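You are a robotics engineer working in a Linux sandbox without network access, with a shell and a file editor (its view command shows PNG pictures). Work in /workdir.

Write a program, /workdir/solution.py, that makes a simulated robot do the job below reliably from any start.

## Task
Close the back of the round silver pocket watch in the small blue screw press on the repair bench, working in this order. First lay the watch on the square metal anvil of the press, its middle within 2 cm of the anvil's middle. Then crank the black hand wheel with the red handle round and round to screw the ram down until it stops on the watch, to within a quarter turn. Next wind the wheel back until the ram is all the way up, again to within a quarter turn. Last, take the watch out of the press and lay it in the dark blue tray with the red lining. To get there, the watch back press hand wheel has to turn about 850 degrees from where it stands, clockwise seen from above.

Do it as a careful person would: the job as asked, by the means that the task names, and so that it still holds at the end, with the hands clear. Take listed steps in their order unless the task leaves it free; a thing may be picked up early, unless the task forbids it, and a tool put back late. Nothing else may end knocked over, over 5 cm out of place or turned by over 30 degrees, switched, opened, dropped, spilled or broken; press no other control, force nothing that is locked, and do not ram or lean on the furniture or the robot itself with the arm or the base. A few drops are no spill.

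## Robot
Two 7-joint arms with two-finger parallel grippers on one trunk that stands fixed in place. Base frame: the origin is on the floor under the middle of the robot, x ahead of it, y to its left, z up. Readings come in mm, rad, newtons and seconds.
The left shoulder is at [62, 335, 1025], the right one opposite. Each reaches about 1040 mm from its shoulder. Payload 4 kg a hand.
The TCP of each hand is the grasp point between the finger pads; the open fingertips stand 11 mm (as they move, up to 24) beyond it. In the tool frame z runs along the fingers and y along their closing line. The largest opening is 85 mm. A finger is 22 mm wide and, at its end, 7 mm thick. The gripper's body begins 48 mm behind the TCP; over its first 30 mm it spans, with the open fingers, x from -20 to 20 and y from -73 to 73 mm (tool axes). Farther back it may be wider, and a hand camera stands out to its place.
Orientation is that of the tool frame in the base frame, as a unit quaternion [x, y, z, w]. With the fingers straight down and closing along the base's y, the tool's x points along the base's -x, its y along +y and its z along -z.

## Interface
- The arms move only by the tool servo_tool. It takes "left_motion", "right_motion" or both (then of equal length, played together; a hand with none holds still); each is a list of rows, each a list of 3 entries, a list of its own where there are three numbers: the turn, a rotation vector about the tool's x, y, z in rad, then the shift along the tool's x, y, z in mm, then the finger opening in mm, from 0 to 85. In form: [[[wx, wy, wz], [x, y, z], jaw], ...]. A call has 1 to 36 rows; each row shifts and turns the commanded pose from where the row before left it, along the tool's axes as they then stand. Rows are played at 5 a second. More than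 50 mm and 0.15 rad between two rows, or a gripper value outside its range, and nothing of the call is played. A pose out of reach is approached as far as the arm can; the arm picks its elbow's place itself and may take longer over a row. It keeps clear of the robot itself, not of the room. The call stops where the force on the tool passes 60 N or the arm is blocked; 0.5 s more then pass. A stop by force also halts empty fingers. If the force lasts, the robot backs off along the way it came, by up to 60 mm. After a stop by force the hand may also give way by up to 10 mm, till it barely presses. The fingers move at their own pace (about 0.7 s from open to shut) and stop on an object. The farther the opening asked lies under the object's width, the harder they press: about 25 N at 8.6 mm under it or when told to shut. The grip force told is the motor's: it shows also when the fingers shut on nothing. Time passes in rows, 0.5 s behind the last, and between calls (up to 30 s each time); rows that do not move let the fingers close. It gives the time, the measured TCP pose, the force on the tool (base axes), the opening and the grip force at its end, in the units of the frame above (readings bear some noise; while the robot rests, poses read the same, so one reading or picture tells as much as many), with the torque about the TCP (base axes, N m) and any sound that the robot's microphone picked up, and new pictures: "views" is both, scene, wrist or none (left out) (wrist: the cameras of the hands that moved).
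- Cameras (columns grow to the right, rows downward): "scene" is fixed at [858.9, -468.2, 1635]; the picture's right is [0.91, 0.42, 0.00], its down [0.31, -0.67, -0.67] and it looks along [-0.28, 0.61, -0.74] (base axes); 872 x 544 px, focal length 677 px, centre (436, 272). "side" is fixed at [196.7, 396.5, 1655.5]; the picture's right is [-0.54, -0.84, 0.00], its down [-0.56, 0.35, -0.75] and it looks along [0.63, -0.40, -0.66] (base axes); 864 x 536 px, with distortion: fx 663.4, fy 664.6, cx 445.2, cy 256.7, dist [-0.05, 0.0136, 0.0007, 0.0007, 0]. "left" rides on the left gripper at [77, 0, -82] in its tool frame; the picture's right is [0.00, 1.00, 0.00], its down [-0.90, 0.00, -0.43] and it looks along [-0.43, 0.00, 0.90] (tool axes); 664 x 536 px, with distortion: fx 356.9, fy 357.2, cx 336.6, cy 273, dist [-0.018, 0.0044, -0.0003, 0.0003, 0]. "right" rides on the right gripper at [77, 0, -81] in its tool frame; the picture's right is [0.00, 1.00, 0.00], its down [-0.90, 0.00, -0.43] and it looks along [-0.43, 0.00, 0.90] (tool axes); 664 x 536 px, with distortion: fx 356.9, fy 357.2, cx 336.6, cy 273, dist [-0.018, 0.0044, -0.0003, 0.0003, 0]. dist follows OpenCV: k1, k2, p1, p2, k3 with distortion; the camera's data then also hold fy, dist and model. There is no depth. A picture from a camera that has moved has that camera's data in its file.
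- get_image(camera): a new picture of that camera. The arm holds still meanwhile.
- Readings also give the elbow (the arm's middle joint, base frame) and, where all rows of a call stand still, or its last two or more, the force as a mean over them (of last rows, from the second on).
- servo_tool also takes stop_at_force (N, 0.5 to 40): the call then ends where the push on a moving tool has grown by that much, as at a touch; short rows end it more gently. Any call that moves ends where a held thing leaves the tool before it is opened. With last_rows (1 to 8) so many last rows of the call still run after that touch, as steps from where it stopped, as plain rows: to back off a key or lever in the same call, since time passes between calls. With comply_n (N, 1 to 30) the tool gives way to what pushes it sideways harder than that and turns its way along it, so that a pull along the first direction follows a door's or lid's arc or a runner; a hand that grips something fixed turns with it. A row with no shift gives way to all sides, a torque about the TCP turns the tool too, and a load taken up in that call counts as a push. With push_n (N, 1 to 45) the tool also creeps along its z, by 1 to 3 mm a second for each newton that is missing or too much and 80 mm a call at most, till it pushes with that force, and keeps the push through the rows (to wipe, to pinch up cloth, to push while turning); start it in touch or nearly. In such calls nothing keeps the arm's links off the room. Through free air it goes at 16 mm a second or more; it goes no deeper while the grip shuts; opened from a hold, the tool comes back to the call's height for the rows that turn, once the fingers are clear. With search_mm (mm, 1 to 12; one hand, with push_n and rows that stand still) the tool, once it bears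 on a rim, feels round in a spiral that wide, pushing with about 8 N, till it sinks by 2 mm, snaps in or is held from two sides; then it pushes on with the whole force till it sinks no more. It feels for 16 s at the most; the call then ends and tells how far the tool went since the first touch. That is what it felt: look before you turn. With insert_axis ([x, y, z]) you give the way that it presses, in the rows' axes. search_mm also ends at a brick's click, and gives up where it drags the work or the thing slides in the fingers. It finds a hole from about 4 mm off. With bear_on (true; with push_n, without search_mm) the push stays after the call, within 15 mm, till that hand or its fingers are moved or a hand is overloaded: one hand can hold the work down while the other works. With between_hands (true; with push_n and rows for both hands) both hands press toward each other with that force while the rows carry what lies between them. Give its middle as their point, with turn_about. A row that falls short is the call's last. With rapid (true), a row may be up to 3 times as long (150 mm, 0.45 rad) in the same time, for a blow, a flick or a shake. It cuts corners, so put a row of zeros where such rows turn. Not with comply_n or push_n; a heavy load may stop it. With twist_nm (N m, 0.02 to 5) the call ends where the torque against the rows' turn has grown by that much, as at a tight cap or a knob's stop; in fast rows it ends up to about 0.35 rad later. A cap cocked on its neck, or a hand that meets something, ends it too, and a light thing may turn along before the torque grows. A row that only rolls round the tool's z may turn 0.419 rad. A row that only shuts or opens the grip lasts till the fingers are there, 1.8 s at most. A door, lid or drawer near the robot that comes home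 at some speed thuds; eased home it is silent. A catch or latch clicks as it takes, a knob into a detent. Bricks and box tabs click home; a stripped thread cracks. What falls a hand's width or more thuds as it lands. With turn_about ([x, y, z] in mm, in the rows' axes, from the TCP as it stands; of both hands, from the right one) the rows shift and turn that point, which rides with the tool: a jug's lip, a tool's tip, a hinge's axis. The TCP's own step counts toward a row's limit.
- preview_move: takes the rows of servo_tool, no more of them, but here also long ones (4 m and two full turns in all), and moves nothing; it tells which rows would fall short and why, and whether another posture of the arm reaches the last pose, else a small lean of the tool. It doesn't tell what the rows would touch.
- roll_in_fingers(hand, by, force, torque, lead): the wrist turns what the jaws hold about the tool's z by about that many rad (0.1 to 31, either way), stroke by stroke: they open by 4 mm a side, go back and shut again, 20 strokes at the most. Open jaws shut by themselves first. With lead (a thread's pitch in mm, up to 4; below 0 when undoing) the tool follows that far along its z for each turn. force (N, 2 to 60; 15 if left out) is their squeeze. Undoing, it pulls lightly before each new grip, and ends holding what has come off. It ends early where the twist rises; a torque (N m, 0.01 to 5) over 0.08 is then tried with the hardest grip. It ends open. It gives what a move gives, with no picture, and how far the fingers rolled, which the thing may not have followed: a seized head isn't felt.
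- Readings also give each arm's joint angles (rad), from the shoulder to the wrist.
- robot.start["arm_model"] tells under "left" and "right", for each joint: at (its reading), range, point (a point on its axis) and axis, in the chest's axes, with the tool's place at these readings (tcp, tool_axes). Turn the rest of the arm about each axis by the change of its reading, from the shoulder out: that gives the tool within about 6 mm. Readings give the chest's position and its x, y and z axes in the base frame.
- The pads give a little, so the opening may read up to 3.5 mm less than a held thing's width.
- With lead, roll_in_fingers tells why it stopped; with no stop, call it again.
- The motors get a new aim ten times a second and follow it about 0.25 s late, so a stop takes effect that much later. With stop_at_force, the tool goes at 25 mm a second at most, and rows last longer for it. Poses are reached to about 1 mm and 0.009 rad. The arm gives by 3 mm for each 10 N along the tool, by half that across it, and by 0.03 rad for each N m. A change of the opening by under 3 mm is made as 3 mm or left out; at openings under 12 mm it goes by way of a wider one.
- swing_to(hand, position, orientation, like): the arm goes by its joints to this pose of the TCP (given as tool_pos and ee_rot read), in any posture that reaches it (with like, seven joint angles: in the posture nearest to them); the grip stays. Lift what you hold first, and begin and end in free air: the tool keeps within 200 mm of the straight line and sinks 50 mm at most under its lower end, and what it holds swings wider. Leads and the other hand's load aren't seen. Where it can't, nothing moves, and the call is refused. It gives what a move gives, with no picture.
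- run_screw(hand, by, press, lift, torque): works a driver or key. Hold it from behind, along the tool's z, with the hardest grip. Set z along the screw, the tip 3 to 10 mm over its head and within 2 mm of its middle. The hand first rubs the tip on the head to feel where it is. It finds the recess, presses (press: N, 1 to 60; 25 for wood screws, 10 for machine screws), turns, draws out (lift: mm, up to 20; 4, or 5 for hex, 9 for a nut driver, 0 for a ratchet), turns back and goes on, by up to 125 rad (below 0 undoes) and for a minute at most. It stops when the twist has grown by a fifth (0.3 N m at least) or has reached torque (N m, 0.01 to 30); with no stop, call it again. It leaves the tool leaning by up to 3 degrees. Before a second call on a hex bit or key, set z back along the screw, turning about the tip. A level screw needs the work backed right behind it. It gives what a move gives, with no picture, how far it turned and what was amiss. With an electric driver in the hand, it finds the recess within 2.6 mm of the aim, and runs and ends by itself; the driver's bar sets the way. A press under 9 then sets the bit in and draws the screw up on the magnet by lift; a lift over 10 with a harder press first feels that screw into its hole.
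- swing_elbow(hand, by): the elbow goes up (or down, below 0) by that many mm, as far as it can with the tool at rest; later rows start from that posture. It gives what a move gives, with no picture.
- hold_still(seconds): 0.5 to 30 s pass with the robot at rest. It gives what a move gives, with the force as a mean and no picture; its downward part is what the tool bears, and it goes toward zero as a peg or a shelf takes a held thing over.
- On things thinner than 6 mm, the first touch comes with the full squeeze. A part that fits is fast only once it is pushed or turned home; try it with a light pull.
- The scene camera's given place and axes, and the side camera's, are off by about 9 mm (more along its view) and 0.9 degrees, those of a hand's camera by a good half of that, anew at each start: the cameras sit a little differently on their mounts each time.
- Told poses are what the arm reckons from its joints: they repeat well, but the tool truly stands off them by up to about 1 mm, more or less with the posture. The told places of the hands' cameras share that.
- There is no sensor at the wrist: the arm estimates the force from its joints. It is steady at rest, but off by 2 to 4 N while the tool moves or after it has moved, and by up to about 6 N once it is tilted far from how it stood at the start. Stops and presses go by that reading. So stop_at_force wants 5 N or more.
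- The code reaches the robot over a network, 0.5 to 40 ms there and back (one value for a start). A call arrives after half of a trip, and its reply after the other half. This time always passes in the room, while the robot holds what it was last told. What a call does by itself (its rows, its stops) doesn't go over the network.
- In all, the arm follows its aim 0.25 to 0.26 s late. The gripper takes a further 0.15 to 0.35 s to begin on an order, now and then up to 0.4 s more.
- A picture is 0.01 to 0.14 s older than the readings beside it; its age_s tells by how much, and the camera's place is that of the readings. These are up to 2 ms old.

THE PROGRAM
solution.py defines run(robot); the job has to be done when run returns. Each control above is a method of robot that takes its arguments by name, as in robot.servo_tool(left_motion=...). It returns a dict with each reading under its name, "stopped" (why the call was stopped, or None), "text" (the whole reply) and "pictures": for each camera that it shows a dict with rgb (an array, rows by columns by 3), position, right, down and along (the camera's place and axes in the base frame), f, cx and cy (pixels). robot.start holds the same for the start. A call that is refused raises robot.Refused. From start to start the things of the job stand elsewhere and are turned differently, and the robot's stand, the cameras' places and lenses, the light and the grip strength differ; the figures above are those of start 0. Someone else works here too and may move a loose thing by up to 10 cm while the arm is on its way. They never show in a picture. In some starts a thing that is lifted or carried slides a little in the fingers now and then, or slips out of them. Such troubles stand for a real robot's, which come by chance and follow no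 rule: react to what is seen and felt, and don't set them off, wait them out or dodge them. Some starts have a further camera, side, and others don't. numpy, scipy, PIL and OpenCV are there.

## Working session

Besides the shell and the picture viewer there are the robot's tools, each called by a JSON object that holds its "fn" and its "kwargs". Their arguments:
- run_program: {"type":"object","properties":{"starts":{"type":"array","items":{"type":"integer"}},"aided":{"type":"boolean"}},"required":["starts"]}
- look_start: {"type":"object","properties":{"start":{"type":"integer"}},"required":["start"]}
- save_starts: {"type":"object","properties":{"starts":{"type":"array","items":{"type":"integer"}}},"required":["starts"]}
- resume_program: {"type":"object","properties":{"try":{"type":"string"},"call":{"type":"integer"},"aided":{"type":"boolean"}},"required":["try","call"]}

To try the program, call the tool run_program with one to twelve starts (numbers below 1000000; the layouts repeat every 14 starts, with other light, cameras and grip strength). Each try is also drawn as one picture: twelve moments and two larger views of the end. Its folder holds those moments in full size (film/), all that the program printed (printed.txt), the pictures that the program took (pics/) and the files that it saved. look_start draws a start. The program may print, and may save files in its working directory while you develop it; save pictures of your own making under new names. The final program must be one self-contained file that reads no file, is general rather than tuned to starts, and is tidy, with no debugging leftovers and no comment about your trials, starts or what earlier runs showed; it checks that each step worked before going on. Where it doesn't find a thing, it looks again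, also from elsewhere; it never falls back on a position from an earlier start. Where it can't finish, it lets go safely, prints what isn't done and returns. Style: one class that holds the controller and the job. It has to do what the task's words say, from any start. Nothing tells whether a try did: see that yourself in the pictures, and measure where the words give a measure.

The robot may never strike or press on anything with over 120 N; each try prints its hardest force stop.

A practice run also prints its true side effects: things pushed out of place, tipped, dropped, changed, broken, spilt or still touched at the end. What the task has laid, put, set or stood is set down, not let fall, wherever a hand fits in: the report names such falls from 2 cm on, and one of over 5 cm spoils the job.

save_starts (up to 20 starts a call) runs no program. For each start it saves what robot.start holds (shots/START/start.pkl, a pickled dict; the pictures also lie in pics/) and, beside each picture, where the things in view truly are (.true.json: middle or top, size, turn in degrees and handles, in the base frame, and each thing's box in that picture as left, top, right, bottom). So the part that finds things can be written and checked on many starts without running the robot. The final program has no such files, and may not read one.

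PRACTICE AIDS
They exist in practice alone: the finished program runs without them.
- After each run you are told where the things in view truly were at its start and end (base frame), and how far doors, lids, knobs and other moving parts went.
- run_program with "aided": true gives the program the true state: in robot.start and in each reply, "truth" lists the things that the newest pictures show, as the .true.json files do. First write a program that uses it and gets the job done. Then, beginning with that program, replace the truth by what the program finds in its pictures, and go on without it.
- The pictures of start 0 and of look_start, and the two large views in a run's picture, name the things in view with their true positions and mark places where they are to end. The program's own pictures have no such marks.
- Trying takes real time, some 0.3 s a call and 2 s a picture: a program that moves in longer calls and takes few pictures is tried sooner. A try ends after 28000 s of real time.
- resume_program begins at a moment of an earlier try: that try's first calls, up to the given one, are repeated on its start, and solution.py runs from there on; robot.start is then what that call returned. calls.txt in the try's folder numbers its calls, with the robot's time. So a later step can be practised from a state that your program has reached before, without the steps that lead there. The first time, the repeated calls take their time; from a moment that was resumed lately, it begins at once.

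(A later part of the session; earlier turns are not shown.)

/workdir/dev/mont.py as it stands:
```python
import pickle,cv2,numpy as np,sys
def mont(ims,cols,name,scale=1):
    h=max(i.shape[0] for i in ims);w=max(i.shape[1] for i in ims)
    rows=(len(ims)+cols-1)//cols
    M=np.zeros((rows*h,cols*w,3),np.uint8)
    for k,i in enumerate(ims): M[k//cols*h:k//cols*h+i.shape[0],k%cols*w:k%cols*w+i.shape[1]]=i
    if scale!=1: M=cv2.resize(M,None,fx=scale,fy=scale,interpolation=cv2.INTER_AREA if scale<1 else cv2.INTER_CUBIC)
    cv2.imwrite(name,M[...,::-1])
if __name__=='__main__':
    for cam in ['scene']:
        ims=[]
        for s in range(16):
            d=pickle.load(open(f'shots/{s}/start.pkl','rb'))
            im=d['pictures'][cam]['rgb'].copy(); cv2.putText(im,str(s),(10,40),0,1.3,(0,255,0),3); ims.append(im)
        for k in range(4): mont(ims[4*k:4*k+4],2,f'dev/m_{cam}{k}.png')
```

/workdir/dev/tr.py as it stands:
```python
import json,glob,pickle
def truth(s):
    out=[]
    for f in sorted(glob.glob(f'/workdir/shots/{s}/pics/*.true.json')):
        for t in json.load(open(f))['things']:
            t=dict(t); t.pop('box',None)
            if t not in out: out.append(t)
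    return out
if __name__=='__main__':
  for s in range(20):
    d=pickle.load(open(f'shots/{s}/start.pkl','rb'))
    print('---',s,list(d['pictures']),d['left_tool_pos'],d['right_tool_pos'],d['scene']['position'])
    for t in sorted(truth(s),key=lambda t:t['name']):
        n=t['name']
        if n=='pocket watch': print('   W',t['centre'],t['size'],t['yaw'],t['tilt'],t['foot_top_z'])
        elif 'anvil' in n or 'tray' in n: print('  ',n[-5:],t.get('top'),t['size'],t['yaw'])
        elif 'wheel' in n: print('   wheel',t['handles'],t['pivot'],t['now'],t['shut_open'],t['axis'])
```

```bash
cd /workdir; sed -i "s/d\['scene'\]/d['pictures']['scene']/" dev/tr.py; python3 dev/tr.py
```

```text
--- 0 ['scene', 'right', 'left', 'side'] [335.7, 169.5, 1182.7] [366.8, -83.4, 1183.1] [ 858.9 -468.2 1635. ]
    tray [722.0, -43.0, 857.0] [148.0, 108.0] 100.0
   W [684.0, 193.0, 860.0] [48.0, 47.0, 13.0] -84.0 0 [853.0, 866.0]
   W [604.0, 241.0, 860.0] [48.0, 47.0, 13.0] -79.0 0 [853.0, 866.0]
   W [615.0, 141.0, 860.0] [48.0, 47.0, 13.0] -79.0 0 [853.0, 866.0]
   wheel [[850.0, 157.0, 1073.0]] [811.0, 152.0, 1035.0] 180.0 [0.0, 1300.0] [0.0, 0.0, -1.0]
   anvil [811.0, 152.0, 881.0] [60.0, 60.0] -84.0
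--- 1 ['scene', 'right', 'left', 'side'] [328.9, 181.5, 1187.2] [344.4, -150.6, 1186.1] [ 852.6 -720.3 1570.2]
    tray [799.0, -232.0, 861.0] [148.0, 108.0] -92.0
   W [793.0, 85.0, 863.0] [48.0, 47.0, 13.0] -91.0 0 [857.0, 870.0]
   wheel [[922.0, 166.0, 1077.0]] [882.0, 167.0, 1039.0] 180.0 [0.0, 1300.0] [0.0, 0.0, -1.0]
   anvil [882.0, 167.0, 885.0] [60.0, 60.0] -92.0
--- 2 ['scene', 'right', 'left', 'side'] [457.0, -50.9, 1182.7] [326.5, -324.0, 1242.1] [   17.5 -1052.6  1732. ]
    tray [652.0, -372.0, 857.0] [148.0, 108.0] 130.0
   W [721.0, -233.0, 860.0] [48.0, 47.0, 13.0] -163.0 0 [853.0, 866.0]
   W [670.0, -134.0, 860.0] [48.0, 47.0, 13.0] -126.0 0 [853.0, 866.0]
   W [736.0, -59.0, 860.0] [48.0, 47.0, 13.0] -126.0 0 [853.0, 866.0]
   wheel [[839.0, -350.0, 1073.0]] [809.0, -324.0, 1035.0] 180.0 [0.0, 1300.0] [0.0, 0.0, -1.0]
   anvil [809.0, -324.0, 881.0] [60.0, 60.0] -131.0
--- 3 ['scene', 'right', 'left', 'side'] [365.1, 91.1, 1216.6] [299.9, -227.2, 1221.5] [ 126.4 -623.7 1629.4]
    tray [696.0, -182.0, 860.0] [148.0, 108.0] 76.0
   W [791.0, -67.0, 862.0] [48.0, 47.0, 13.0] 50.0 0 [856.0, 869.0]
   wheel [[949.0, -170.0, 1075.0]] [922.0, -141.0, 1037.0] 180.0 [0.0, 1300.0] [0.0, 0.0, -1.0]
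   anvil [922.0, -141.0, 884.0] [60.0, 60.0] -136.0
--- 4 ['scene', 'right', 'left', 'side'] [327.3, 185.4, 1219.1] [361.3, -104.1, 1170.9] [ 611.9  732.  1595.1]
    tray [729.0, -101.0, 845.0] [148.0, 108.0] -2.0
   W [811.0, 123.0, 848.0] [48.0, 47.0, 13.0] 139.0 0 [841.0, 854.0]
   wheel [[874.0, 252.0, 1061.0]] [834.0, 256.0, 1023.0] 180.0 [0.0, 1300.0] [0.0, 0.0, -1.0]
   anvil [834.0, 256.0, 869.0] [60.0, 60.0] -96.0
--- 5 ['scene', 'right', 'left', 'side'] [347.3, 144.1, 1182.9] [334.6, -172.2, 1183.4] [ 891.4 -636.1 1665.9]
    tray [723.0, -302.0, 858.0] [148.0, 108.0] 92.0
   W [779.0, -143.0, 860.0] [48.0, 47.0, 13.0] 59.0 0 [854.0, 867.0]
   W [605.0, 60.0, 860.0] [48.0, 47.0, 13.0] -83.0 0 [854.0, 867.0]
   W [609.0, -40.0, 860.0] [48.0, 47.0, 13.0] -83.0 0 [854.0, 867.0]
   wheel [[873.0, 98.0, 1073.0]] [833.0, 96.0, 1035.0] 180.0 [0.0, 1300.0] [0.0, 0.0, -1.0]
   anvil [833.0, 96.0, 882.0] [60.0, 60.0] -88.0
--- 6 ['scene', 'right', 'left', 'side'] [354.8, 125.2, 1203.9] [339.3, -163.0, 1220.4] [ 197.3 -599.7 1494.5]
    tray [771.0, -109.0, 855.0] [148.0, 108.0] 146.0
   W [781.0, 33.0, 858.0] [48.0, 47.0, 13.0] 169.0 0 [851.0, 864.0]
   W [634.0, 144.0, 858.0] [48.0, 47.0, 13.0] -80.0 0 [851.0, 864.0]
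   wheel [[908.0, 110.0, 1071.0]] [869.0, 106.0, 1033.0] 180.0 [0.0, 1300.0] [0.0, 0.0, -1.0]
   anvil [869.0, 106.0, 879.0] [60.0, 60.0] -85.0
--- 7 ['scene', 'right', 'left', 'side'] [319.1, 330.9, 1220.4] [459.5, 6.1, 1177.6] [ 798.3 -397.7 1569.6]
    tray [667.0, 160.0, 852.0] [148.0, 108.0] 88.0
    tray None [160.0, 120.0, 20.0] 88.0
   W [769.0, 342.0, 854.0] [48.0, 47.0, 13.0] -131.0 0 [848.0, 861.0]
   wheel [[871.0, 430.0, 1068.0]] [831.0, 434.0, 1030.0] 180.0 [0.0, 1300.0] [0.0, 0.0, -1.0]
   anvil [831.0, 434.0, 876.0] [60.0, 60.0] -95.0
--- 8 ['scene', 'right', 'left', 'side'] [459.8, 2.7, 1185.7] [335.6, -314.0, 1186.1] [ 551.2  500.7 1505.4]
    tray [657.0, -311.0, 860.0] [148.0, 108.0] -15.0
   W [781.0, -155.0, 863.0] [48.0, 47.0, 13.0] 119.0 0 [856.0, 869.0]
   wheel [[958.0, -300.0, 1076.0]] [933.0, -268.0, 1038.0] 180.0 [0.0, 1300.0] [0.0, 0.0, -1.0]
   anvil [933.0, -268.0, 884.0] [60.0, 60.0] -142.0
--- 9 ['scene', 'right', 'left', 'side'] [372.0, 56.5, 1177.5] [345.8, -302.7, 1198.7] [ 105.4 -673.  1601.5]
    tray [700.0, -264.0, 852.0] [148.0, 108.0] -69.0
   W [792.0, -95.0, 854.0] [48.0, 47.0, 13.0] 87.0 0 [848.0, 861.0]
   wheel [[939.0, -236.0, 1067.0]] [910.0, -209.0, 1029.0] 180.0 [0.0, 1300.0] [0.0, 0.0, -1.0]
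   anvil [910.0, -209.0, 876.0] [60.0, 60.0] -134.0
--- 10 ['scene', 'right', 'left', 'side'] [346.8, 145.2, 1172.7] [352.3, -131.6, 1173.2] [ 635.7  536.4 1666.8]
    tray [732.0, -197.0, 847.0] [148.0, 108.0] 1.0
   W [763.0, 107.0, 850.0] [48.0, 47.0, 13.0] -64.0 0 [843.0, 856.0]
   W [617.0, 114.0, 850.0] [48.0, 47.0, 13.0] -86.0 0 [843.0, 856.0]
   W [619.0, 214.0, 850.0] [48.0, 47.0, 13.0] -86.0 0 [843.0, 856.0]
   wheel [[888.0, 146.0, 1063.0]] [848.0, 147.0, 1025.0] 180.0 [0.0, 1300.0] [0.0, 0.0, -1.0]
   anvil [848.0, 147.0, 871.0] [60.0, 60.0] -91.0
--- 11 ['scene', 'right', 'left', 'side'] [460.3, 586.6, 1179.7] [328.3, -183.5, 1234.6] [ -130.5 -1219.8  2059. ]
    tray [732.0, -205.0, 854.0] [148.0, 108.0] -14.0
   W [894.0, 14.0, 856.0] [48.0, 47.0, 13.0] 38.0 0 [850.0, 863.0]
   wheel [[958.0, -172.0, 1070.0]] [928.0, -146.0, 1032.0] 180.0 [0.0, 1300.0] [0.0, 0.0, -1.0]
   anvil [928.0, -146.0, 878.0] [60.0, 60.0] -131.0
--- 12 ['scene', 'right', 'left', 'side'] [459.6, -12.8, 1175.4] [367.2, -400.8, 1175.3] [-861.4 -458.2 2097.5]
    tray [319.0, -602.0, 850.0] [148.0, 108.0] -91.0
    tray None [160.0, 120.0, 20.0] -91.0
   W [526.0, -570.0, 852.0] [48.0, 47.0, 13.0] -85.0 0 [846.0, 859.0]
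   W [511.0, -451.0, 852.0] [48.0, 47.0, 13.0] -169.0 0 [846.0, 859.0]
   W [611.0, -440.0, 852.0] [48.0, 47.0, 13.0] -169.0 0 [846.0, 859.0]
   wheel [[669.0, -706.0, 1065.0]] [665.0, -666.0, 1027.0] 180.0 [0.0, 1300.0] [0.0, 0.0, -1.0]
   anvil [665.0, -666.0, 874.0] [60.0, 60.0] -174.0
--- 13 ['scene', 'right', 'left', 'side'] [458.8, 35.0, 1170.3] [315.1, -206.6, 1247.6] [ 849.9  256.2 1761.4]
    tray [607.0, -372.0, 845.0] [148.0, 108.0] 148.0
   W [712.0, -179.0, 848.0] [48.0, 47.0, 13.0] 105.0 0 [841.0, 854.0]
   W [680.0, -74.0, 848.0] [48.0, 47.0, 13.0] -129.0 0 [841.0, 854.0]
   W [750.0, -3.0, 848.0] [48.0, 47.0, 13.0] -129.0 0 [841.0, 854.0]
   wheel [[973.0, -161.0, 1061.0]] [945.0, -133.0, 1023.0] 180.0 [0.0, 1300.0] [0.0, 0.0, -1.0]
   anvil [945.0, -133.0, 869.0] [60.0, 60.0] -134.0
--- 14 ['scene', 'right', 'left', 'side'] [334.6, 171.8, 1201.9] [337.3, -166.1, 1174.0] [ 659.4 -565.1 1715.5]
    tray [833.0, -132.0, 848.0] [148.0, 108.0] 100.0
   W [794.0, 104.0, 851.0] [48.0, 47.0, 13.0] -84.0 0 [844.0, 857.0]
   wheel [[961.0, 68.0, 1064.0]] [921.0, 64.0, 1026.0] 180.0 [0.0, 1300.0] [0.0, 0.0, -1.0]
   anvil [921.0, 64.0, 872.0] [60.0, 60.0] -84.0
--- 15 ['scene', 'right', 'left', 'side'] [350.2, 298.0, 1172.4] [375.2, 29.4, 1200.4] [ 717.9 -355.9 1657.8]
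    tray [759.0, 69.0, 847.0] [148.0, 108.0] -92.0
   W [753.0, 387.0, 849.0] [48.0, 47.0, 13.0] -91.0 0 [843.0, 856.0]
   W [607.0, 332.0, 849.0] [48.0, 47.0, 13.0] -87.0 0 [843.0, 856.0]
   W [610.0, 431.0, 849.0] [48.0, 47.0, 13.0] -87.0 0 [843.0, 856.0]
   wheel [[882.0, 467.0, 1062.0]] [842.0, 469.0, 1024.0] 180.0 [0.0, 1300.0] [0.0, 0.0, -1.0]
   anvil [842.0, 469.0, 871.0] [60.0, 60.0] -92.0
--- 16 ['scene', 'right', 'left', 'side'] [458.5, -37.8, 1180.4] [326.2, -434.7, 1200.9] [ 638.   182.3 1700. ]
    tray [652.0, -372.0, 855.0] [148.0, 108.0] 130.0
   W [721.0, -233.0, 857.0] [48.0, 47.0, 13.0] -163.0 0 [851.0, 864.0]
   W [670.0, -134.0, 857.0] [48.0, 47.0, 13.0] -126.0 0 [851.0, 864.0]
   W [736.0, -59.0, 857.0] [48.0, 47.0, 13.0] -126.0 0 [851.0, 864.0]
   wheel [[839.0, -350.0, 1070.0]] [809.0, -324.0, 1032.0] 180.0 [0.0, 1300.0] [0.0, 0.0, -1.0]
   anvil [809.0, -324.0, 879.0] [60.0, 60.0] -131.0
--- 17 ['scene', 'right', 'left', 'side'] [368.7, 74.1, 1178.3] [317.2, -202.0, 1243.5] [ 584.6  405.5 1752.3]
    tray [696.0, -182.0, 853.0] [148.0, 108.0] 76.0
   W [791.0, -67.0, 855.0] [48.0, 47.0, 13.0] 50.0 0 [849.0, 862.0]
   wheel [[949.0, -170.0, 1069.0]] [922.0, -141.0, 1031.0] 180.0 [0.0, 1300.0] [0.0, 0.0, -1.0]
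   anvil [922.0, -141.0, 877.0] [60.0, 60.0] -136.0
--- 18 ['scene', 'right', 'left', 'side'] [337.6, 167.6, 1175.5] [359.5, -109.2, 1208.8] [ 780.5 -595.4 1538.1]
    tray [729.0, -101.0, 850.0] [148.0, 108.0] -2.0
   W [811.0, 123.0, 853.0] [48.0, 47.0, 13.0] 139.0 0 [846.0, 859.0]
   W [593.0, 155.0, 853.0] [48.0, 47.0, 13.0] -91.0 0 [846.0, 859.0]
   W [603.0, 255.0, 853.0] [48.0, 47.0, 13.0] -91.0 0 [846.0, 859.0]
   wheel [[874.0, 252.0, 1066.0]] [834.0, 256.0, 1028.0] 180.0 [0.0, 1300.0] [0.0, 0.0, -1.0]
   anvil [834.0, 256.0, 874.0] [60.0, 60.0] -96.0
--- 19 ['scene', 'right', 'left', 'side'] [355.1, 124.4, 1181.0] [347.3, -144.2, 1181.5] [ 868.9 -528.3 1761.7]
    tray [723.0, -302.0, 855.0] [148.0, 108.0] 92.0
   W [779.0, -143.0, 858.0] [48.0, 47.0, 13.0] 59.0 0 [851.0, 864.0]
   W [605.0, 60.0, 858.0] [48.0, 47.0, 13.0] -83.0 0 [851.0, 864.0]
   W [609.0, -40.0, 858.0] [48.0, 47.0, 13.0] -83.0 0 [851.0, 864.0]
   wheel [[873.0, 98.0, 1071.0]] [833.0, 96.0, 1033.0] 180.0 [0.0, 1300.0] [0.0, 0.0, -1.0]
   anvil [833.0, 96.0, 880.0] [60.0, 60.0] -88.0
```

```bash
cd /workdir; cat > dev/lib.py <<'E'
import numpy as np, pickle, cv2
from scipy.spatial.transform import Rotation as Rot
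def tool_R(yaw, tilt):
    """camera on top; yaw = heading, tilt from straight down (deg)"""
    a,t=np.radians([yaw,tilt])
    h=np.array([np.cos(a),np.sin(a),0]); up=np.array([0,0,1.])
    z=h*np.sin(t)-up*np.cos(t); x=h*np.cos(t)+up*np.sin(t)
    return np.column_stack([x,np.cross(z,x),z])
def rod(a,q):
    K=np.array([[0,-a[2],a[1]],[a[2],0,-a[0]],[-a[1],a[0],0]])
    return np.eye(3)+np.sin(q)*K+(1-np.cos(q))*K@K
class Arm:
    def __init__(s,start,hand):
        m=start['arm_model'][hand]; c=np.array(start['chest position'])
        s.at=np.array(m['at']); s.rng=np.array(m['range']); s.pt=np.array(m['point'])+c
        s.ax=np.array(m['axis']); s.ax/=np.linalg.norm(s.ax,axis=1)[:,None]
        s.tcp=np.array(m['tcp'])+c; s.R0=np.array(m['tool_axes']).T
    def fk(s,q):
        R=np.eye(3);t=np.zeros(3);P=[];A=[]
        for i in range(7):
            P.append(R@s.pt[i]+t);A.append(R@s.ax[i])
            Ri=rod(s.ax[i],q[i]-s.at[i]); t=t+R@(s.pt[i]-Ri@s.pt[i]); R=R@Ri
        return R@s.tcp+t,R@s.R0,np.array(P),np.array(A)
    def ik(s,p,R,q):
        q=np.array(q,float)
        for it in range(80):
            pp,RR,P,A=s.fk(q)
            e=np.r_[(p-pp)/300,Rot.from_matrix(R@RR.T).as_rotvec()]
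            if np.linalg.norm(e)<1e-3: return q,True
            J=np.vstack([np.cross(A,pp-P).T/300,A.T])
            dq=J.T@np.linalg.solve(J@J.T+2e-3*np.eye(6),e)
            dq*=min(1,0.3/np.abs(dq).max())
            q=np.clip(q+dq,s.rng[:,0],s.rng[:,1])
        return q,False
class Ctl:
    def __init__(s,robot):
        s.r=robot; s.last=robot.start; s.shots=[]
        s.jaw={h:85 for h in('left','right')}
        if 'arm_model' in robot.start: s.arm={h:Arm(robot.start,h) for h in('left','right')}
    def pose(s,h): return np.array(s.last[h+'_tool_pos']),Rot.from_quat(s.last[h+'_ee_rot']).as_matrix()
    def swing(s,h,p,R):
        sh=s.arm[h].pt[1]; az=np.arctan2(p[1]-sh[1],p[0]-sh[0])
        q,ok=s.arm[h].ik(np.array(p,float),R,[-az,0.6,0,1.6,0,0.3,-1.57])
        print('ik',ok,q.round(2))
        s.last=s.r.swing_to(hand=h,position=list(map(float,p)),orientation=Rot.from_matrix(R).as_quat().tolist(),like=q.tolist())
        s.show(h)
    def show(s,h):
        l=s.last; print(l['time'],h,l[h+'_tool_pos'],'F',l[h+'_contact_force'],'M',l[h+'_moment'],'gap',l[h+'_finger_gap'],l[h+'_grasp_force'],l[h+'_joint angles'],l['stopped'])
    def rows(s,h,poses,jaw=None,step=40,turn=0.12):
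        p,R=s.pose(h); rows=[]
        if jaw is not None: s.jaw[h]=jaw
        for p1,R1 in poses:
            p1=np.array(p1,float); w=Rot.from_matrix(R.T@R1).as_rotvec()
            n=max(1,int(np.ceil(max(np.linalg.norm(p1-p)/step,np.linalg.norm(w)/turn))))
            d=(p1-p)/n
            for i in range(n):
                rows.append([(w/n).tolist(),(R.T@d).tolist(),float(s.jaw[h])]); R=R@Rot.from_rotvec(w/n).as_matrix()
            p=p1
        return rows
    def move(s,h,poses,jaw=None,step=40,turn=0.12,**kw):
        rows=s.rows(h,poses,jaw,step,turn)
        for i in range(0,len(rows),36):
            s.last=s.r.servo_tool(**{h+'_motion':rows[i:i+36]},**kw)
            if s.last['stopped']: break
        s.show(h)
    def snap(s,cam,tag=''):
        r=s.r.get_image(camera=cam); pic=dict(r['pictures'][cam]); pic['cam']=cam; pic['tag']=tag
        pic['state']={k:v for k,v in s.last.items() if k!='pictures'}; pic['truth']=r.get('truth')
        s.shots.append(pic); return r
    def save(s): pickle.dump(s.shots,open('shots.pkl','wb'))
def look_pose(target,yaw,tilt,dist):
    R=tool_R(yaw,tilt); c=np.array(target)-dist*(R@np.array([-0.43,0,0.903]))
    return c-R@np.array([77,0,-82.]),R
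E
cat > dev/e1.py <<'E'
def run(robot):
    c=Ctl(robot); h='left'
    A=np.array([811,152,881.])
    try:
        c.swing(h,*look_pose(A+[-100,0,-28],0,45,400)); r=c.snap(h); print(r['text']); print(list(r))
        print(c.last['text'])
        for tgt,yaw,tilt,d in [(A+[0,0,80],6,70,330),(A+[0,0,80],6,100,300),(A+[0,0,90],50,95,300),(A+[0,0,90],-35,90,300)]:
            p,R=look_pose(tgt,yaw,tilt,d); print('goal',p)
            c.move(h,[(p,R)]); c.snap(h); c.snap('scene')
        print(c.last['text'])
        c.move(h,[(np.array([560,100,1150.]),tool_R(0,90))])
        c.swing('right',*look_pose([460,100,1150],90,115,330)); c.snap('right','side')
        c.move(h,[c.pose(h)],jaw=48); c.snap('right','side48'); c.snap('left','48')
        p,R=c.pose(h)
        c.move(h,[(p,R@Rot.from_rotvec([0,0,np.pi/2]).as_matrix())]); c.snap('right','top48')
        c.move(h,[c.pose(h)],jaw=85); c.snap('right','top85'); c.snap('left','85')
        c.move(h,[c.pose(h)],jaw=16); c.snap('right','top16'); c.snap('left','16')
    finally: c.save()
E
cat dev/lib.py dev/e1.py > solution.py; cd dev; python3 -c "
from lib import *
d=pickle.load(open('../shots/0/start.pkl','rb'))
A=np.array([811,152,881.])
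for h,(p,R) in [('left',look_pose(A+[-100,0,-28],0,45,400)),('left',look_pose(A+[0,0,80],6,100,300)),('left',look_pose(A+[0,0,90],50,95,300)),('left',look_pose(A+[0,0,90],-35,90,300)),('left',(np.array([560,100,1150.]),tool_R(0,90))),('right',look_pose([460,100,1150],90,115,330))]:
    a=Arm(d,h); q,ok=a.ik(p,R,[0,0.6,0,1.6,0,0.3,-1.57]); print(p.round(),q.round(2),ok,a.fk(q)[2][[3,5]].round().tolist())
"
```

```text
[ 581.  152. 1118.] [ 0.58  0.13  0.06  1.78  0.64  0.62 -0.94] True [[108.0, 305.0, 1442.0], [362.0, 152.0, 1337.0]]
[617. 132. 979.] [ 1.62  1.89  1.52  2.2  -0.4  -0.45 -1.53] True [[51.0, -68.0, 888.0], [314.0, 100.0, 926.0]]
[ 687.    4. 1006.] [ 1.14  1.5   1.04  0.57  0.59  1.53 -1.79] True [[245.0, -47.0, 1051.0], [489.0, -232.0, 980.0]]
[ 656.  260. 1023.] [ 0.1   0.83  0.58  2.17  0.83 -1.75 -0.44] True [[372.0, 304.0, 1306.0], [403.0, 438.0, 1023.0]]
[ 560.  100. 1150.] [ 1.82  1.17  1.83  2.3   0.31 -0.52 -1.4 ] True [[-23.0, -51.0, 1183.0], [250.0, 100.0, 1150.0]]
[ 460. -123. 1118.] [-0.18  0.89  0.01  1.99  1.63 -2.04 -0.29] True [[380.0, -394.0, 1291.0], [460.0, -404.0, 987.0]]
```

```bash
cd /workdir; python3 - <<'E'
s=open('dev/lib.py').read()
s=s.replace("    def ik(s,p,R,q):","""    def srs(s,p,R,sw=0.):
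        S=s.pt[1]; W=np.array(p)-310*R[:,2]; a,b=420.8,314.4
        d=np.linalg.norm(W-S); u=(W-S)/d
        if d>a+b-1: return None
        n=np.array([0,0,1.])-u*u[2]; n/=np.linalg.norm(n); n=rod(u,sw)@n
        x=(a*a-b*b+d*d)/2/d; E=S+u*x+n*np.sqrt(a*a-x*x)
        e1=(E-S)/a; e2=(W-E)/b; y=np.cross(e1,e2); q4=np.arctan2(np.linalg.norm(y),e1@e2); y/=np.linalg.norm(y)
        R3=np.column_stack([np.cross(y,e1),y,e1]); R4=np.column_stack([np.cross(y,e2),y,e2])
        q123=Rot.from_matrix(R3).as_euler('ZYZ'); q567=Rot.from_matrix(R4.T@R@np.diag([-1,-1,1.])).as_euler('ZYZ')
        wrap=lambda v:(v+np.pi)%(2*np.pi)-np.pi
        if abs(q123[2])>np.pi/2: q123=wrap(q123*[1,-1,1]+[np.pi,0,np.pi])
        if abs(q567[0])>np.pi/2: q567=wrap(q567*[1,-1,1]+[np.pi,0,np.pi])
        g=-np.sign(s.ax[0][2])
        return np.r_[q123,q4,q567]*[-g,1,g,1,g,1,g]
    def ik(s,p,R,q):""")
s=s.replace("[-az,0.6,0,1.6,0,0.3,-1.57]","s.arm[h].srs(p,R)")
open('dev/lib.py','w').write(s)
s=open('dev/e1.py').read()
s=s.replace("    try:\n","    try:\n        c.swing('right',np.array([450,-560,1150.]),tool_R(0,40))\n",1)
s=s.replace("look_pose([460,100,1150],90,115,330)","look_pose([460,100,1150],90,95,300)")
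s=s.replace("(np.array([560,100,1150.]),tool_R(0,90))","(np.array([560,100,1150.]),tool_R(0,90)@Rot.from_rotvec([0,0,-0.35]).as_matrix())")
s=s.replace("50,95,300","40,95,300")
open('dev/e1.py','w').write(s)
E
cat dev/lib.py dev/e1.py > solution.py; cd dev; python3 -c "
from lib import *
d=pickle.load(open('../shots/0/start.pkl','rb'))
A=np.array([811,152,881.])
print(tool_R(0,90)@Rot.from_rotvec([0,0,-0.35]).as_matrix())
for h,(p,R) in [('left',look_pose(A+[-100,0,-28],0,45,400)),('left',look_pose(A+[0,0,80],6,100,300)),('left',look_pose(A+[0,0,90],40,95,300)),('left',look_pose(A+[0,0,90],-35,90,300)),('left',(np.array([560,100,1150.]),tool_R(0,90))),('right',look_pose([460,100,1150],90,95,300))]:
    a=Arm(d,h); q,ok=a.ik(p,R,a.srs(p,R)); print(p.round(),a.srs(p,R).round(2),q.round(2),ok,a.fk(q)[2][[3,5]].round().tolist())
"
```

```text
[[ 5.75199893e-17  2.09964351e-17  1.00000000e+00]
 [ 3.42897807e-01 -9.39372713e-01  0.00000000e+00]
 [ 9.39372713e-01  3.42897807e-01 -6.12323400e-17]]
[ 581.  152. 1118.] [ 0.55  0.13 -0.    1.78  0.67  0.63 -0.98] [ 0.53  0.13  0.    1.78  0.66  0.62 -0.95] True [[110.0, 307.0, 1442.0], [362.0, 152.0, 1337.0]]
[617. 132. 979.] [ 0.75  1.04  0.    2.16 -0.87 -1.78 -0.04] [ 0.74  1.04  0.01  2.17 -0.85 -1.78 -0.05] True [[331.0, 90.0, 1240.0], [314.0, 100.0, 926.0]]
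[ 663.   28. 1006.] [ 0.95  1.17  0.    1.12 -1.55 -1.68  0.85] [ 0.94  1.17  0.    1.14 -1.55 -1.68  0.84] True [[294.0, 21.0, 1190.0], [427.0, -170.0, 979.0]]
[ 656.  260. 1023.] [-0.3   0.76 -0.    2.17  0.92 -1.44 -0.17] [-0.3   0.76  0.    2.16  0.93 -1.44 -0.18] True [[335.0, 422.0, 1330.0], [403.0, 438.0, 1023.0]]
[ 560.  100. 1150.] [ 0.9   0.34  0.    2.27 -0.97 -1.25  0.43] [ 0.88  0.34  0.01  2.28 -0.95 -1.24  0.42] True [[153.0, 225.0, 1422.0], [250.0, 100.0, 1150.0]]
[ 460.  -93. 1185.] [-0.17  0.49 -0.    1.94 -1.5   1.75  2.43] [-0.18  0.49  0.    1.93 -1.49  1.76  2.43] True [[256.0, -370.0, 1395.0], [460.0, -401.0, 1158.0]]
```

{"fn": "run_program", "kwargs": {"starts": [0], "aided": true}}

```text
start 0: the program ran to its end; ended at 44 s after 29 calls; force stops 0; side effects: none; picture: runs/002_start0/film.png
truly, at the start (base frame, mm): pocket watch middle [684.0, 193.0, 860.0], turned -84.0 degrees; watch press anvil top [811.0, 152.0, 881.0], turned -84.0 degrees; watch back press hand wheel middle [816.0, 153.0, 1044.0], turned to 180.0 degrees (shut 0.0, open 1300.0); finished repairs tray top [722.0, -43.0, 857.0], turned 100.0 degrees; torch cell middle [537.0, 354.0, 878.0], turned -84.0 degrees; gift plaque middle [627.0, -69.0, 857.0], turned -84.0 degrees; pocket watch middle [604.0, 241.0, 860.0], turned -79.0 degrees; pocket watch middle [615.0, 141.0, 860.0], turned -79.0 degrees; torch cell middle [532.0, 404.0, 878.0], turned -84.0 degrees; gift plaque middle [639.0, -178.0, 857.0], turned -84.0 degrees
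truly, at the end (base frame, mm): pocket watch middle [684.0, 193.0, 860.0], turned -84.0 degrees; watch press anvil top [811.0, 152.0, 881.0], turned -84.0 degrees; watch back press hand wheel middle [816.0, 153.0, 1044.0], turned to 180.0 degrees (shut 0.0, open 1300.0); finished repairs tray top [722.0, -43.0, 857.0], turned 100.0 degrees; pocket watch middle [615.0, 141.0, 860.0], turned -79.0 degrees; pocket watch middle [604.0, 241.0, 860.0], turned -79.0 degrees; watch back press ram middle [811.0, 152.0, 949.0], slid to 5.0 (shut 0.0, open 36.0); gift plaque middle [627.0, -69.0, 857.0], turned -84.0 degrees; finished repairs tray middle [722.0, -43.0, 863.0], turned 100.0 degrees; torch cell middle [537.0, 354.0, 878.0], turned -84.0 degrees; engraving pen switch middle [857.0, -90.0, 1023.0], slid to -0.0 (shut 0.0, open 2.0); gift plaque middle [639.0, -178.0, 857.0], turned -84.0 degrees; cell tester probe arm middle [726.0, 425.0, 985.0], turned to 95.0 degrees (shut -2.0, open 95.0); engraving pen middle [857.0, -92.0, 941.0], turned -84.0 degrees; torch cell middle [532.0, 404.0, 878.0], turned -84.0 degrees; demagnetiser key middle [797.0, 322.0, 897.0], slid to -0.0 (shut 0.0, open 2.0)
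truly, parts that move: watch back press hand wheel turns from 0 (shut) to 1300 (open) degrees: 180 at the start, 180 to 180 on the way, 180 at the end; watch back press ram slides from 0 (shut) to 36 (open) mm: 5 at the start, 5 to 5 on the way, 5 at the end; cell tester probe arm turns from -2 (shut) to 95 (open) degrees: 95 at the start, 95 to 95 on the way, 95 at the end; demagnetiser key slides from 0 (shut) to 2 (open) mm: -0 at the start, -0 to -0 on the way, -0 at the end; engraving pen switch slides from 0 (shut) to 2 (open) mm: -0 at the start, -0 to -0 on the way, -0 at the end; cell charger go key slides from 0 (shut) to 2 (open) mm: -0 at the start, -0 to -0 on the way, -0 at the end; bulb tester key slides from 0 (shut) to 2 (open) mm: -0 at the start, -0 to -0 on the way, -0 at the end; repair bench first drawer slides from 0 (shut) to 340 (open) mm: 0 at the start, 0 to 0 on the way, 0 at the end
: [[1.0, 0.0, 0.0], [0.0, 1.0, 0.0], [0.0, 0.0, 1.0]]
goal [ 631.22315924  133.10469263 1095.85898185]
17.7 left [631.7, 132.4, 1096.3] F [4.4, 1.4, 3.4] M [0.1, 0.39, 0.32] gap 85.2 0.0 [0.782, 0.337, 0.133, 2.016, 1.901, 0.737, -2.367] None
goal [617.0086687  131.61068948 979.4078624 ]
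19.8 left [616.2, 132.0, 979.2] F [3.1, 2.9, 5.1] M [-0.01, 0.33, -0.03] gap 85.2 0.0 [0.572, 1.051, -0.215, 2.168, 2.377, 1.918, -3.054] None
goal [ 663.37306497   28.12629326 1006.3384045 ]
21.6 left [663.4, 28.3, 1005.3] F [3.9, 2.6, 3.8] M [-0.18, 0.08, 0.48] gap 85.2 0.1 [0.836, 1.192, -0.22, 1.124, 1.763, 1.808, -2.285] None
goal [ 656.26217883  260.34858883 1023.        ]
29.5 left [656.9, 260.7, 1022.2] F [2.0, 1.2, 5.2] M [0.33, 0.07, 0.14] gap 85.2 0.1 [0.426, 2.04, 2.101, 2.182, -0.564, -2.037, -2.358] None
time: 29.5
left_tool_pos: [656.9, 260.7, 1022.2]
left_ee_rot: [0.675, -0.211, 0.674, 0.214]
left_contact_force: [2.0, 1.2, 5.2]
left_moment: [0.33, 0.07, 0.14]
left_finger_gap: 85.2
left_grasp_force: 0.1
left_joint angles: [0.426, 2.04, 2.101, 2.182, -0.564, -2.037, -2.358]
left_elbow: [406.0, 190.0, 829.3]
right_tool_pos: [449.8, -559.9, 1150.0]
right_ee_rot: [0.94, 0.001, 0.34, 0.001]
right_contact_force: [0.9, -0.3, -0.7]
right_moment: [0.01, 0.16, -0.08]
right_finger_gap: 85.2
right_grasp_force: 0.1
right_joint angles: [-0.852, -0.024, 0.028, 1.78, -0.627, 0.997, 1.126]
right_elbow: [49.1, -326.1, 1444.8]
left joints allow a turn about the tool's z of: [5.585, -0.698]
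chest position: [-0.0, 0.0, 1024.9]
chest axes: [[1.0, 0.0001, 0.0], [-0.0001, 1.0, 0.0], [0.0, 0.0, 1.0]]
32.0 left [558.7, 101.1, 1151.0] F [2.9, 2.0, 4.3] M [0.19, 0.11, 0.01] gap 85.2 0.0 [1.47, 1.796, 2.48, 2.304, 0.991, -1.159, -2.829] None
ik True [-0.18  0.49  0.    1.93 -1.49  1.76  2.43]
36.5 right [460.0, -92.4, 1185.7] F [0.8, -0.2, -2.9] M [0.61, 0.11, 0.07] gap 85.2 0.0 [-0.197, 0.494, -0.028, 1.927, -1.485, 1.74, 2.421] None
37.9 left [559.2, 101.1, 1150.7] F [2.8, 1.5, 4.0] M [0.24, 0.06, 0.18] gap 48.5 0.0 [1.468, 1.798, 2.48, 2.304, 0.99, -1.159, -2.829] None
41.4 left [559.4, 100.8, 1150.8] F [3.0, 1.1, 5.0] M [0.08, 0.12, 0.24] gap 48.5 0.1 [1.443, 1.82, 2.519, 2.295, 1.009, -1.19, -1.295] None
42.5 left [559.3, 100.7, 1150.8] F [3.2, 1.1, 5.1] M [0.08, 0.13, 0.23] gap 85.2 0.0 [1.443, 1.82, 2.519, 2.295, 1.009, -1.192, -1.297] None
44.2 left [559.3, 100.7, 1150.7] F [3.1, 1.1, 5.1] M [0.08, 0.12, 0.24] gap 15.6 0.1 [1.443, 1.82, 2.519, 2.295, 1.009, -1.192, -1.297] None
```

```bash
cd /workdir; ls runs/002_start0 runs/002_start0/pics; head -c 1800 runs/002_start0/printed.txt; cd dev; python3 -c "
from mont import *
S=pickle.load(open('../runs/002_start0/shots.pkl','rb'))
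print([(s['cam'],s['tag']) for s in S])
mont([S[i]['rgb'] for i in (0,1,3,5,7,11)],3,'a.png')
mont([s['rgb'] for s in S if s['cam']=='right'],3,'b.png')
print([t for t in S[5]['truth'] if 'press' in t['name']])
"
```

```text
runs/002_start0:
calls.txt
film
film.png
pics
printed.txt
shots.pkl
solution.py

runs/002_start0/pics:
000_left.json
000_left.png
000_right.json
000_right.png
000_scene.json
000_scene.png
000_side.json
000_side.png
004_left.json
004_left.png
006_left.json
006_left.png
007_scene.json
007_scene.png
009_left.json
009_left.png
010_scene.json
010_scene.png
012_left.json
012_left.png
013_scene.json
013_scene.png
016_left.json
016_left.png
017_scene.json
017_scene.png
021_right.json
021_right.png
023_right.json
023_right.png
024_left.json
024_left.png
026_right.json
026_right.png
029_right.json
029_right.png
030_left.json
030_left.png
032_right.json
032_right.png
033_left.json
033_left.png
ik True [-0.88 -0.02  0.    1.78 -0.63  0.99  1.13]
4.6 right [449.5, -560.3, 1150.2] F [-1.7, 0.1, -0.5] M [0.01, -0.02, -0.1] gap 85.2 0.1 [-0.857, -0.024, 0.024, 1.78, -0.628, 0.997, 1.126] None
ik True [ 0.53  0.13  0.    1.78  0.66  0.62 -0.95]
15.6 left [580.5, 152.3, 1117.5] F [2.0, 0.5, 1.7] M [-0.06, 0.16, 0.37] gap 85.2 0.0 [0.548, 0.129, 0.024, 1.782, 0.644, 0.621, -0.939] None
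taken
['stopped', 'text', 'taken', 'truth', 'pictures']
time: 15.6
left_tool_pos: [580.5, 152.3, 1117.5]
left_ee_rot: [0.924, 0.001, 0.381, 0.0]
left_contact_force: [2.0, 0.5, 1.7]
left_moment: [-0.06, 0.16, 0.37]
left_finger_gap: 85.2
left_grasp_force: 0.0
left_joint angles: [0.548, 0.129, 0.024, 1.782, 0.644, 0.621, -0.939]
left_elbow: [109.1, 306.0, 1442.0]
right_tool_pos: [449.7, -559.9, 1150.1]
right_ee_rot: [0.94, 0.001, 0.34, 0.001]
right_contact_force: [-1.0, 0.4, -0.2]
right_moment: [-0.05, 0.07, -0.08]
right_finger_gap: 85.2
right_grasp_force: 0.1
right_joint angles: [-0.852, -0.024, 0.026, 1.78, -0.627, 0.997, 1.126]
right_elbow: [49.1, -326.1, 1444.8]
chest position: [-0.0, 0.0, 1024.9]
chest axes: [[1.0, 0.0, 0.0], [0.0, 1.0, 0.0], [0.0, 0.0, 1.0]]
goal [ 631.22315924  133.10469263 1095.85898185]
17.7 left [631.7, 132.4, 1096.3] F [4.4, 1.4, 3.4] M [0.1, 0.39, 0.32] gap 85.2 0.0 [0.782, 0.337, 0.133, 2.016, 1.901, 0.737, -2.367] None
goal [617.0086687  131.61068948 979.4078624 ]
19.8 left [616.2, 132.0, 979.2] F [3.1, 2.9, 5.1] M [-0.01, 0.33, -0.03] gap 85.2 0.0 [0.572, 1.051, -0.215, 2.168, 2.377, 1.918, -3.054] None
goal [ 663.37306497   28.12629326 1006.3384045 ]
21.6 left [663.4, 28.3, 1005.3] F [3.9, 2.6, 3.8] M [-0.18, 0.08, 0.48] gap 85.2 0.1 [0.836, 1.192, -0.22, 1.124, 1.763, 1.808, -2.285] None
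goal [ 656.26217883  260.34858883 1023.        ]
29.5 left [656.9, 2[('left', ''), ('left', ''), ('scene', ''), ('left', ''), ('scene', ''), ('left', ''), ('scene', ''), ('left', ''), ('scene', ''), ('right', 'side'), ('right', 'side48'), ('left', '48'), ('right', 'top48'), ('right', 'top85'), ('left', '85'), ('right', 'top16'), ('left', '16')]
[{'name': 'watch press anvil', 'top': [811.0, 152.0, 881.0], 'size': [60.0, 60.0], 'yaw': -84.0}, {'name': 'watch back press hand wheel', 'centre': [816.0, 153.0, 1044.0], 'handles': [[850.0, 157.0, 1073.0]], 'moves': 'turns', 'axis': [0.0, 0.0, -1.0], 'pivot': [811.0, 152.0, 1035.0], 'now': 180.0, 'shut_open': [0.0, 1300.0]}, {'name': 'watch back press ram', 'centre': [811.0, 152.0, 949.0], 'moves': 'slides', 'axis': [0.0, 0.0, -1.0], 'now': 5.0, 'shut_open': [0.0, 36.0]}]
```

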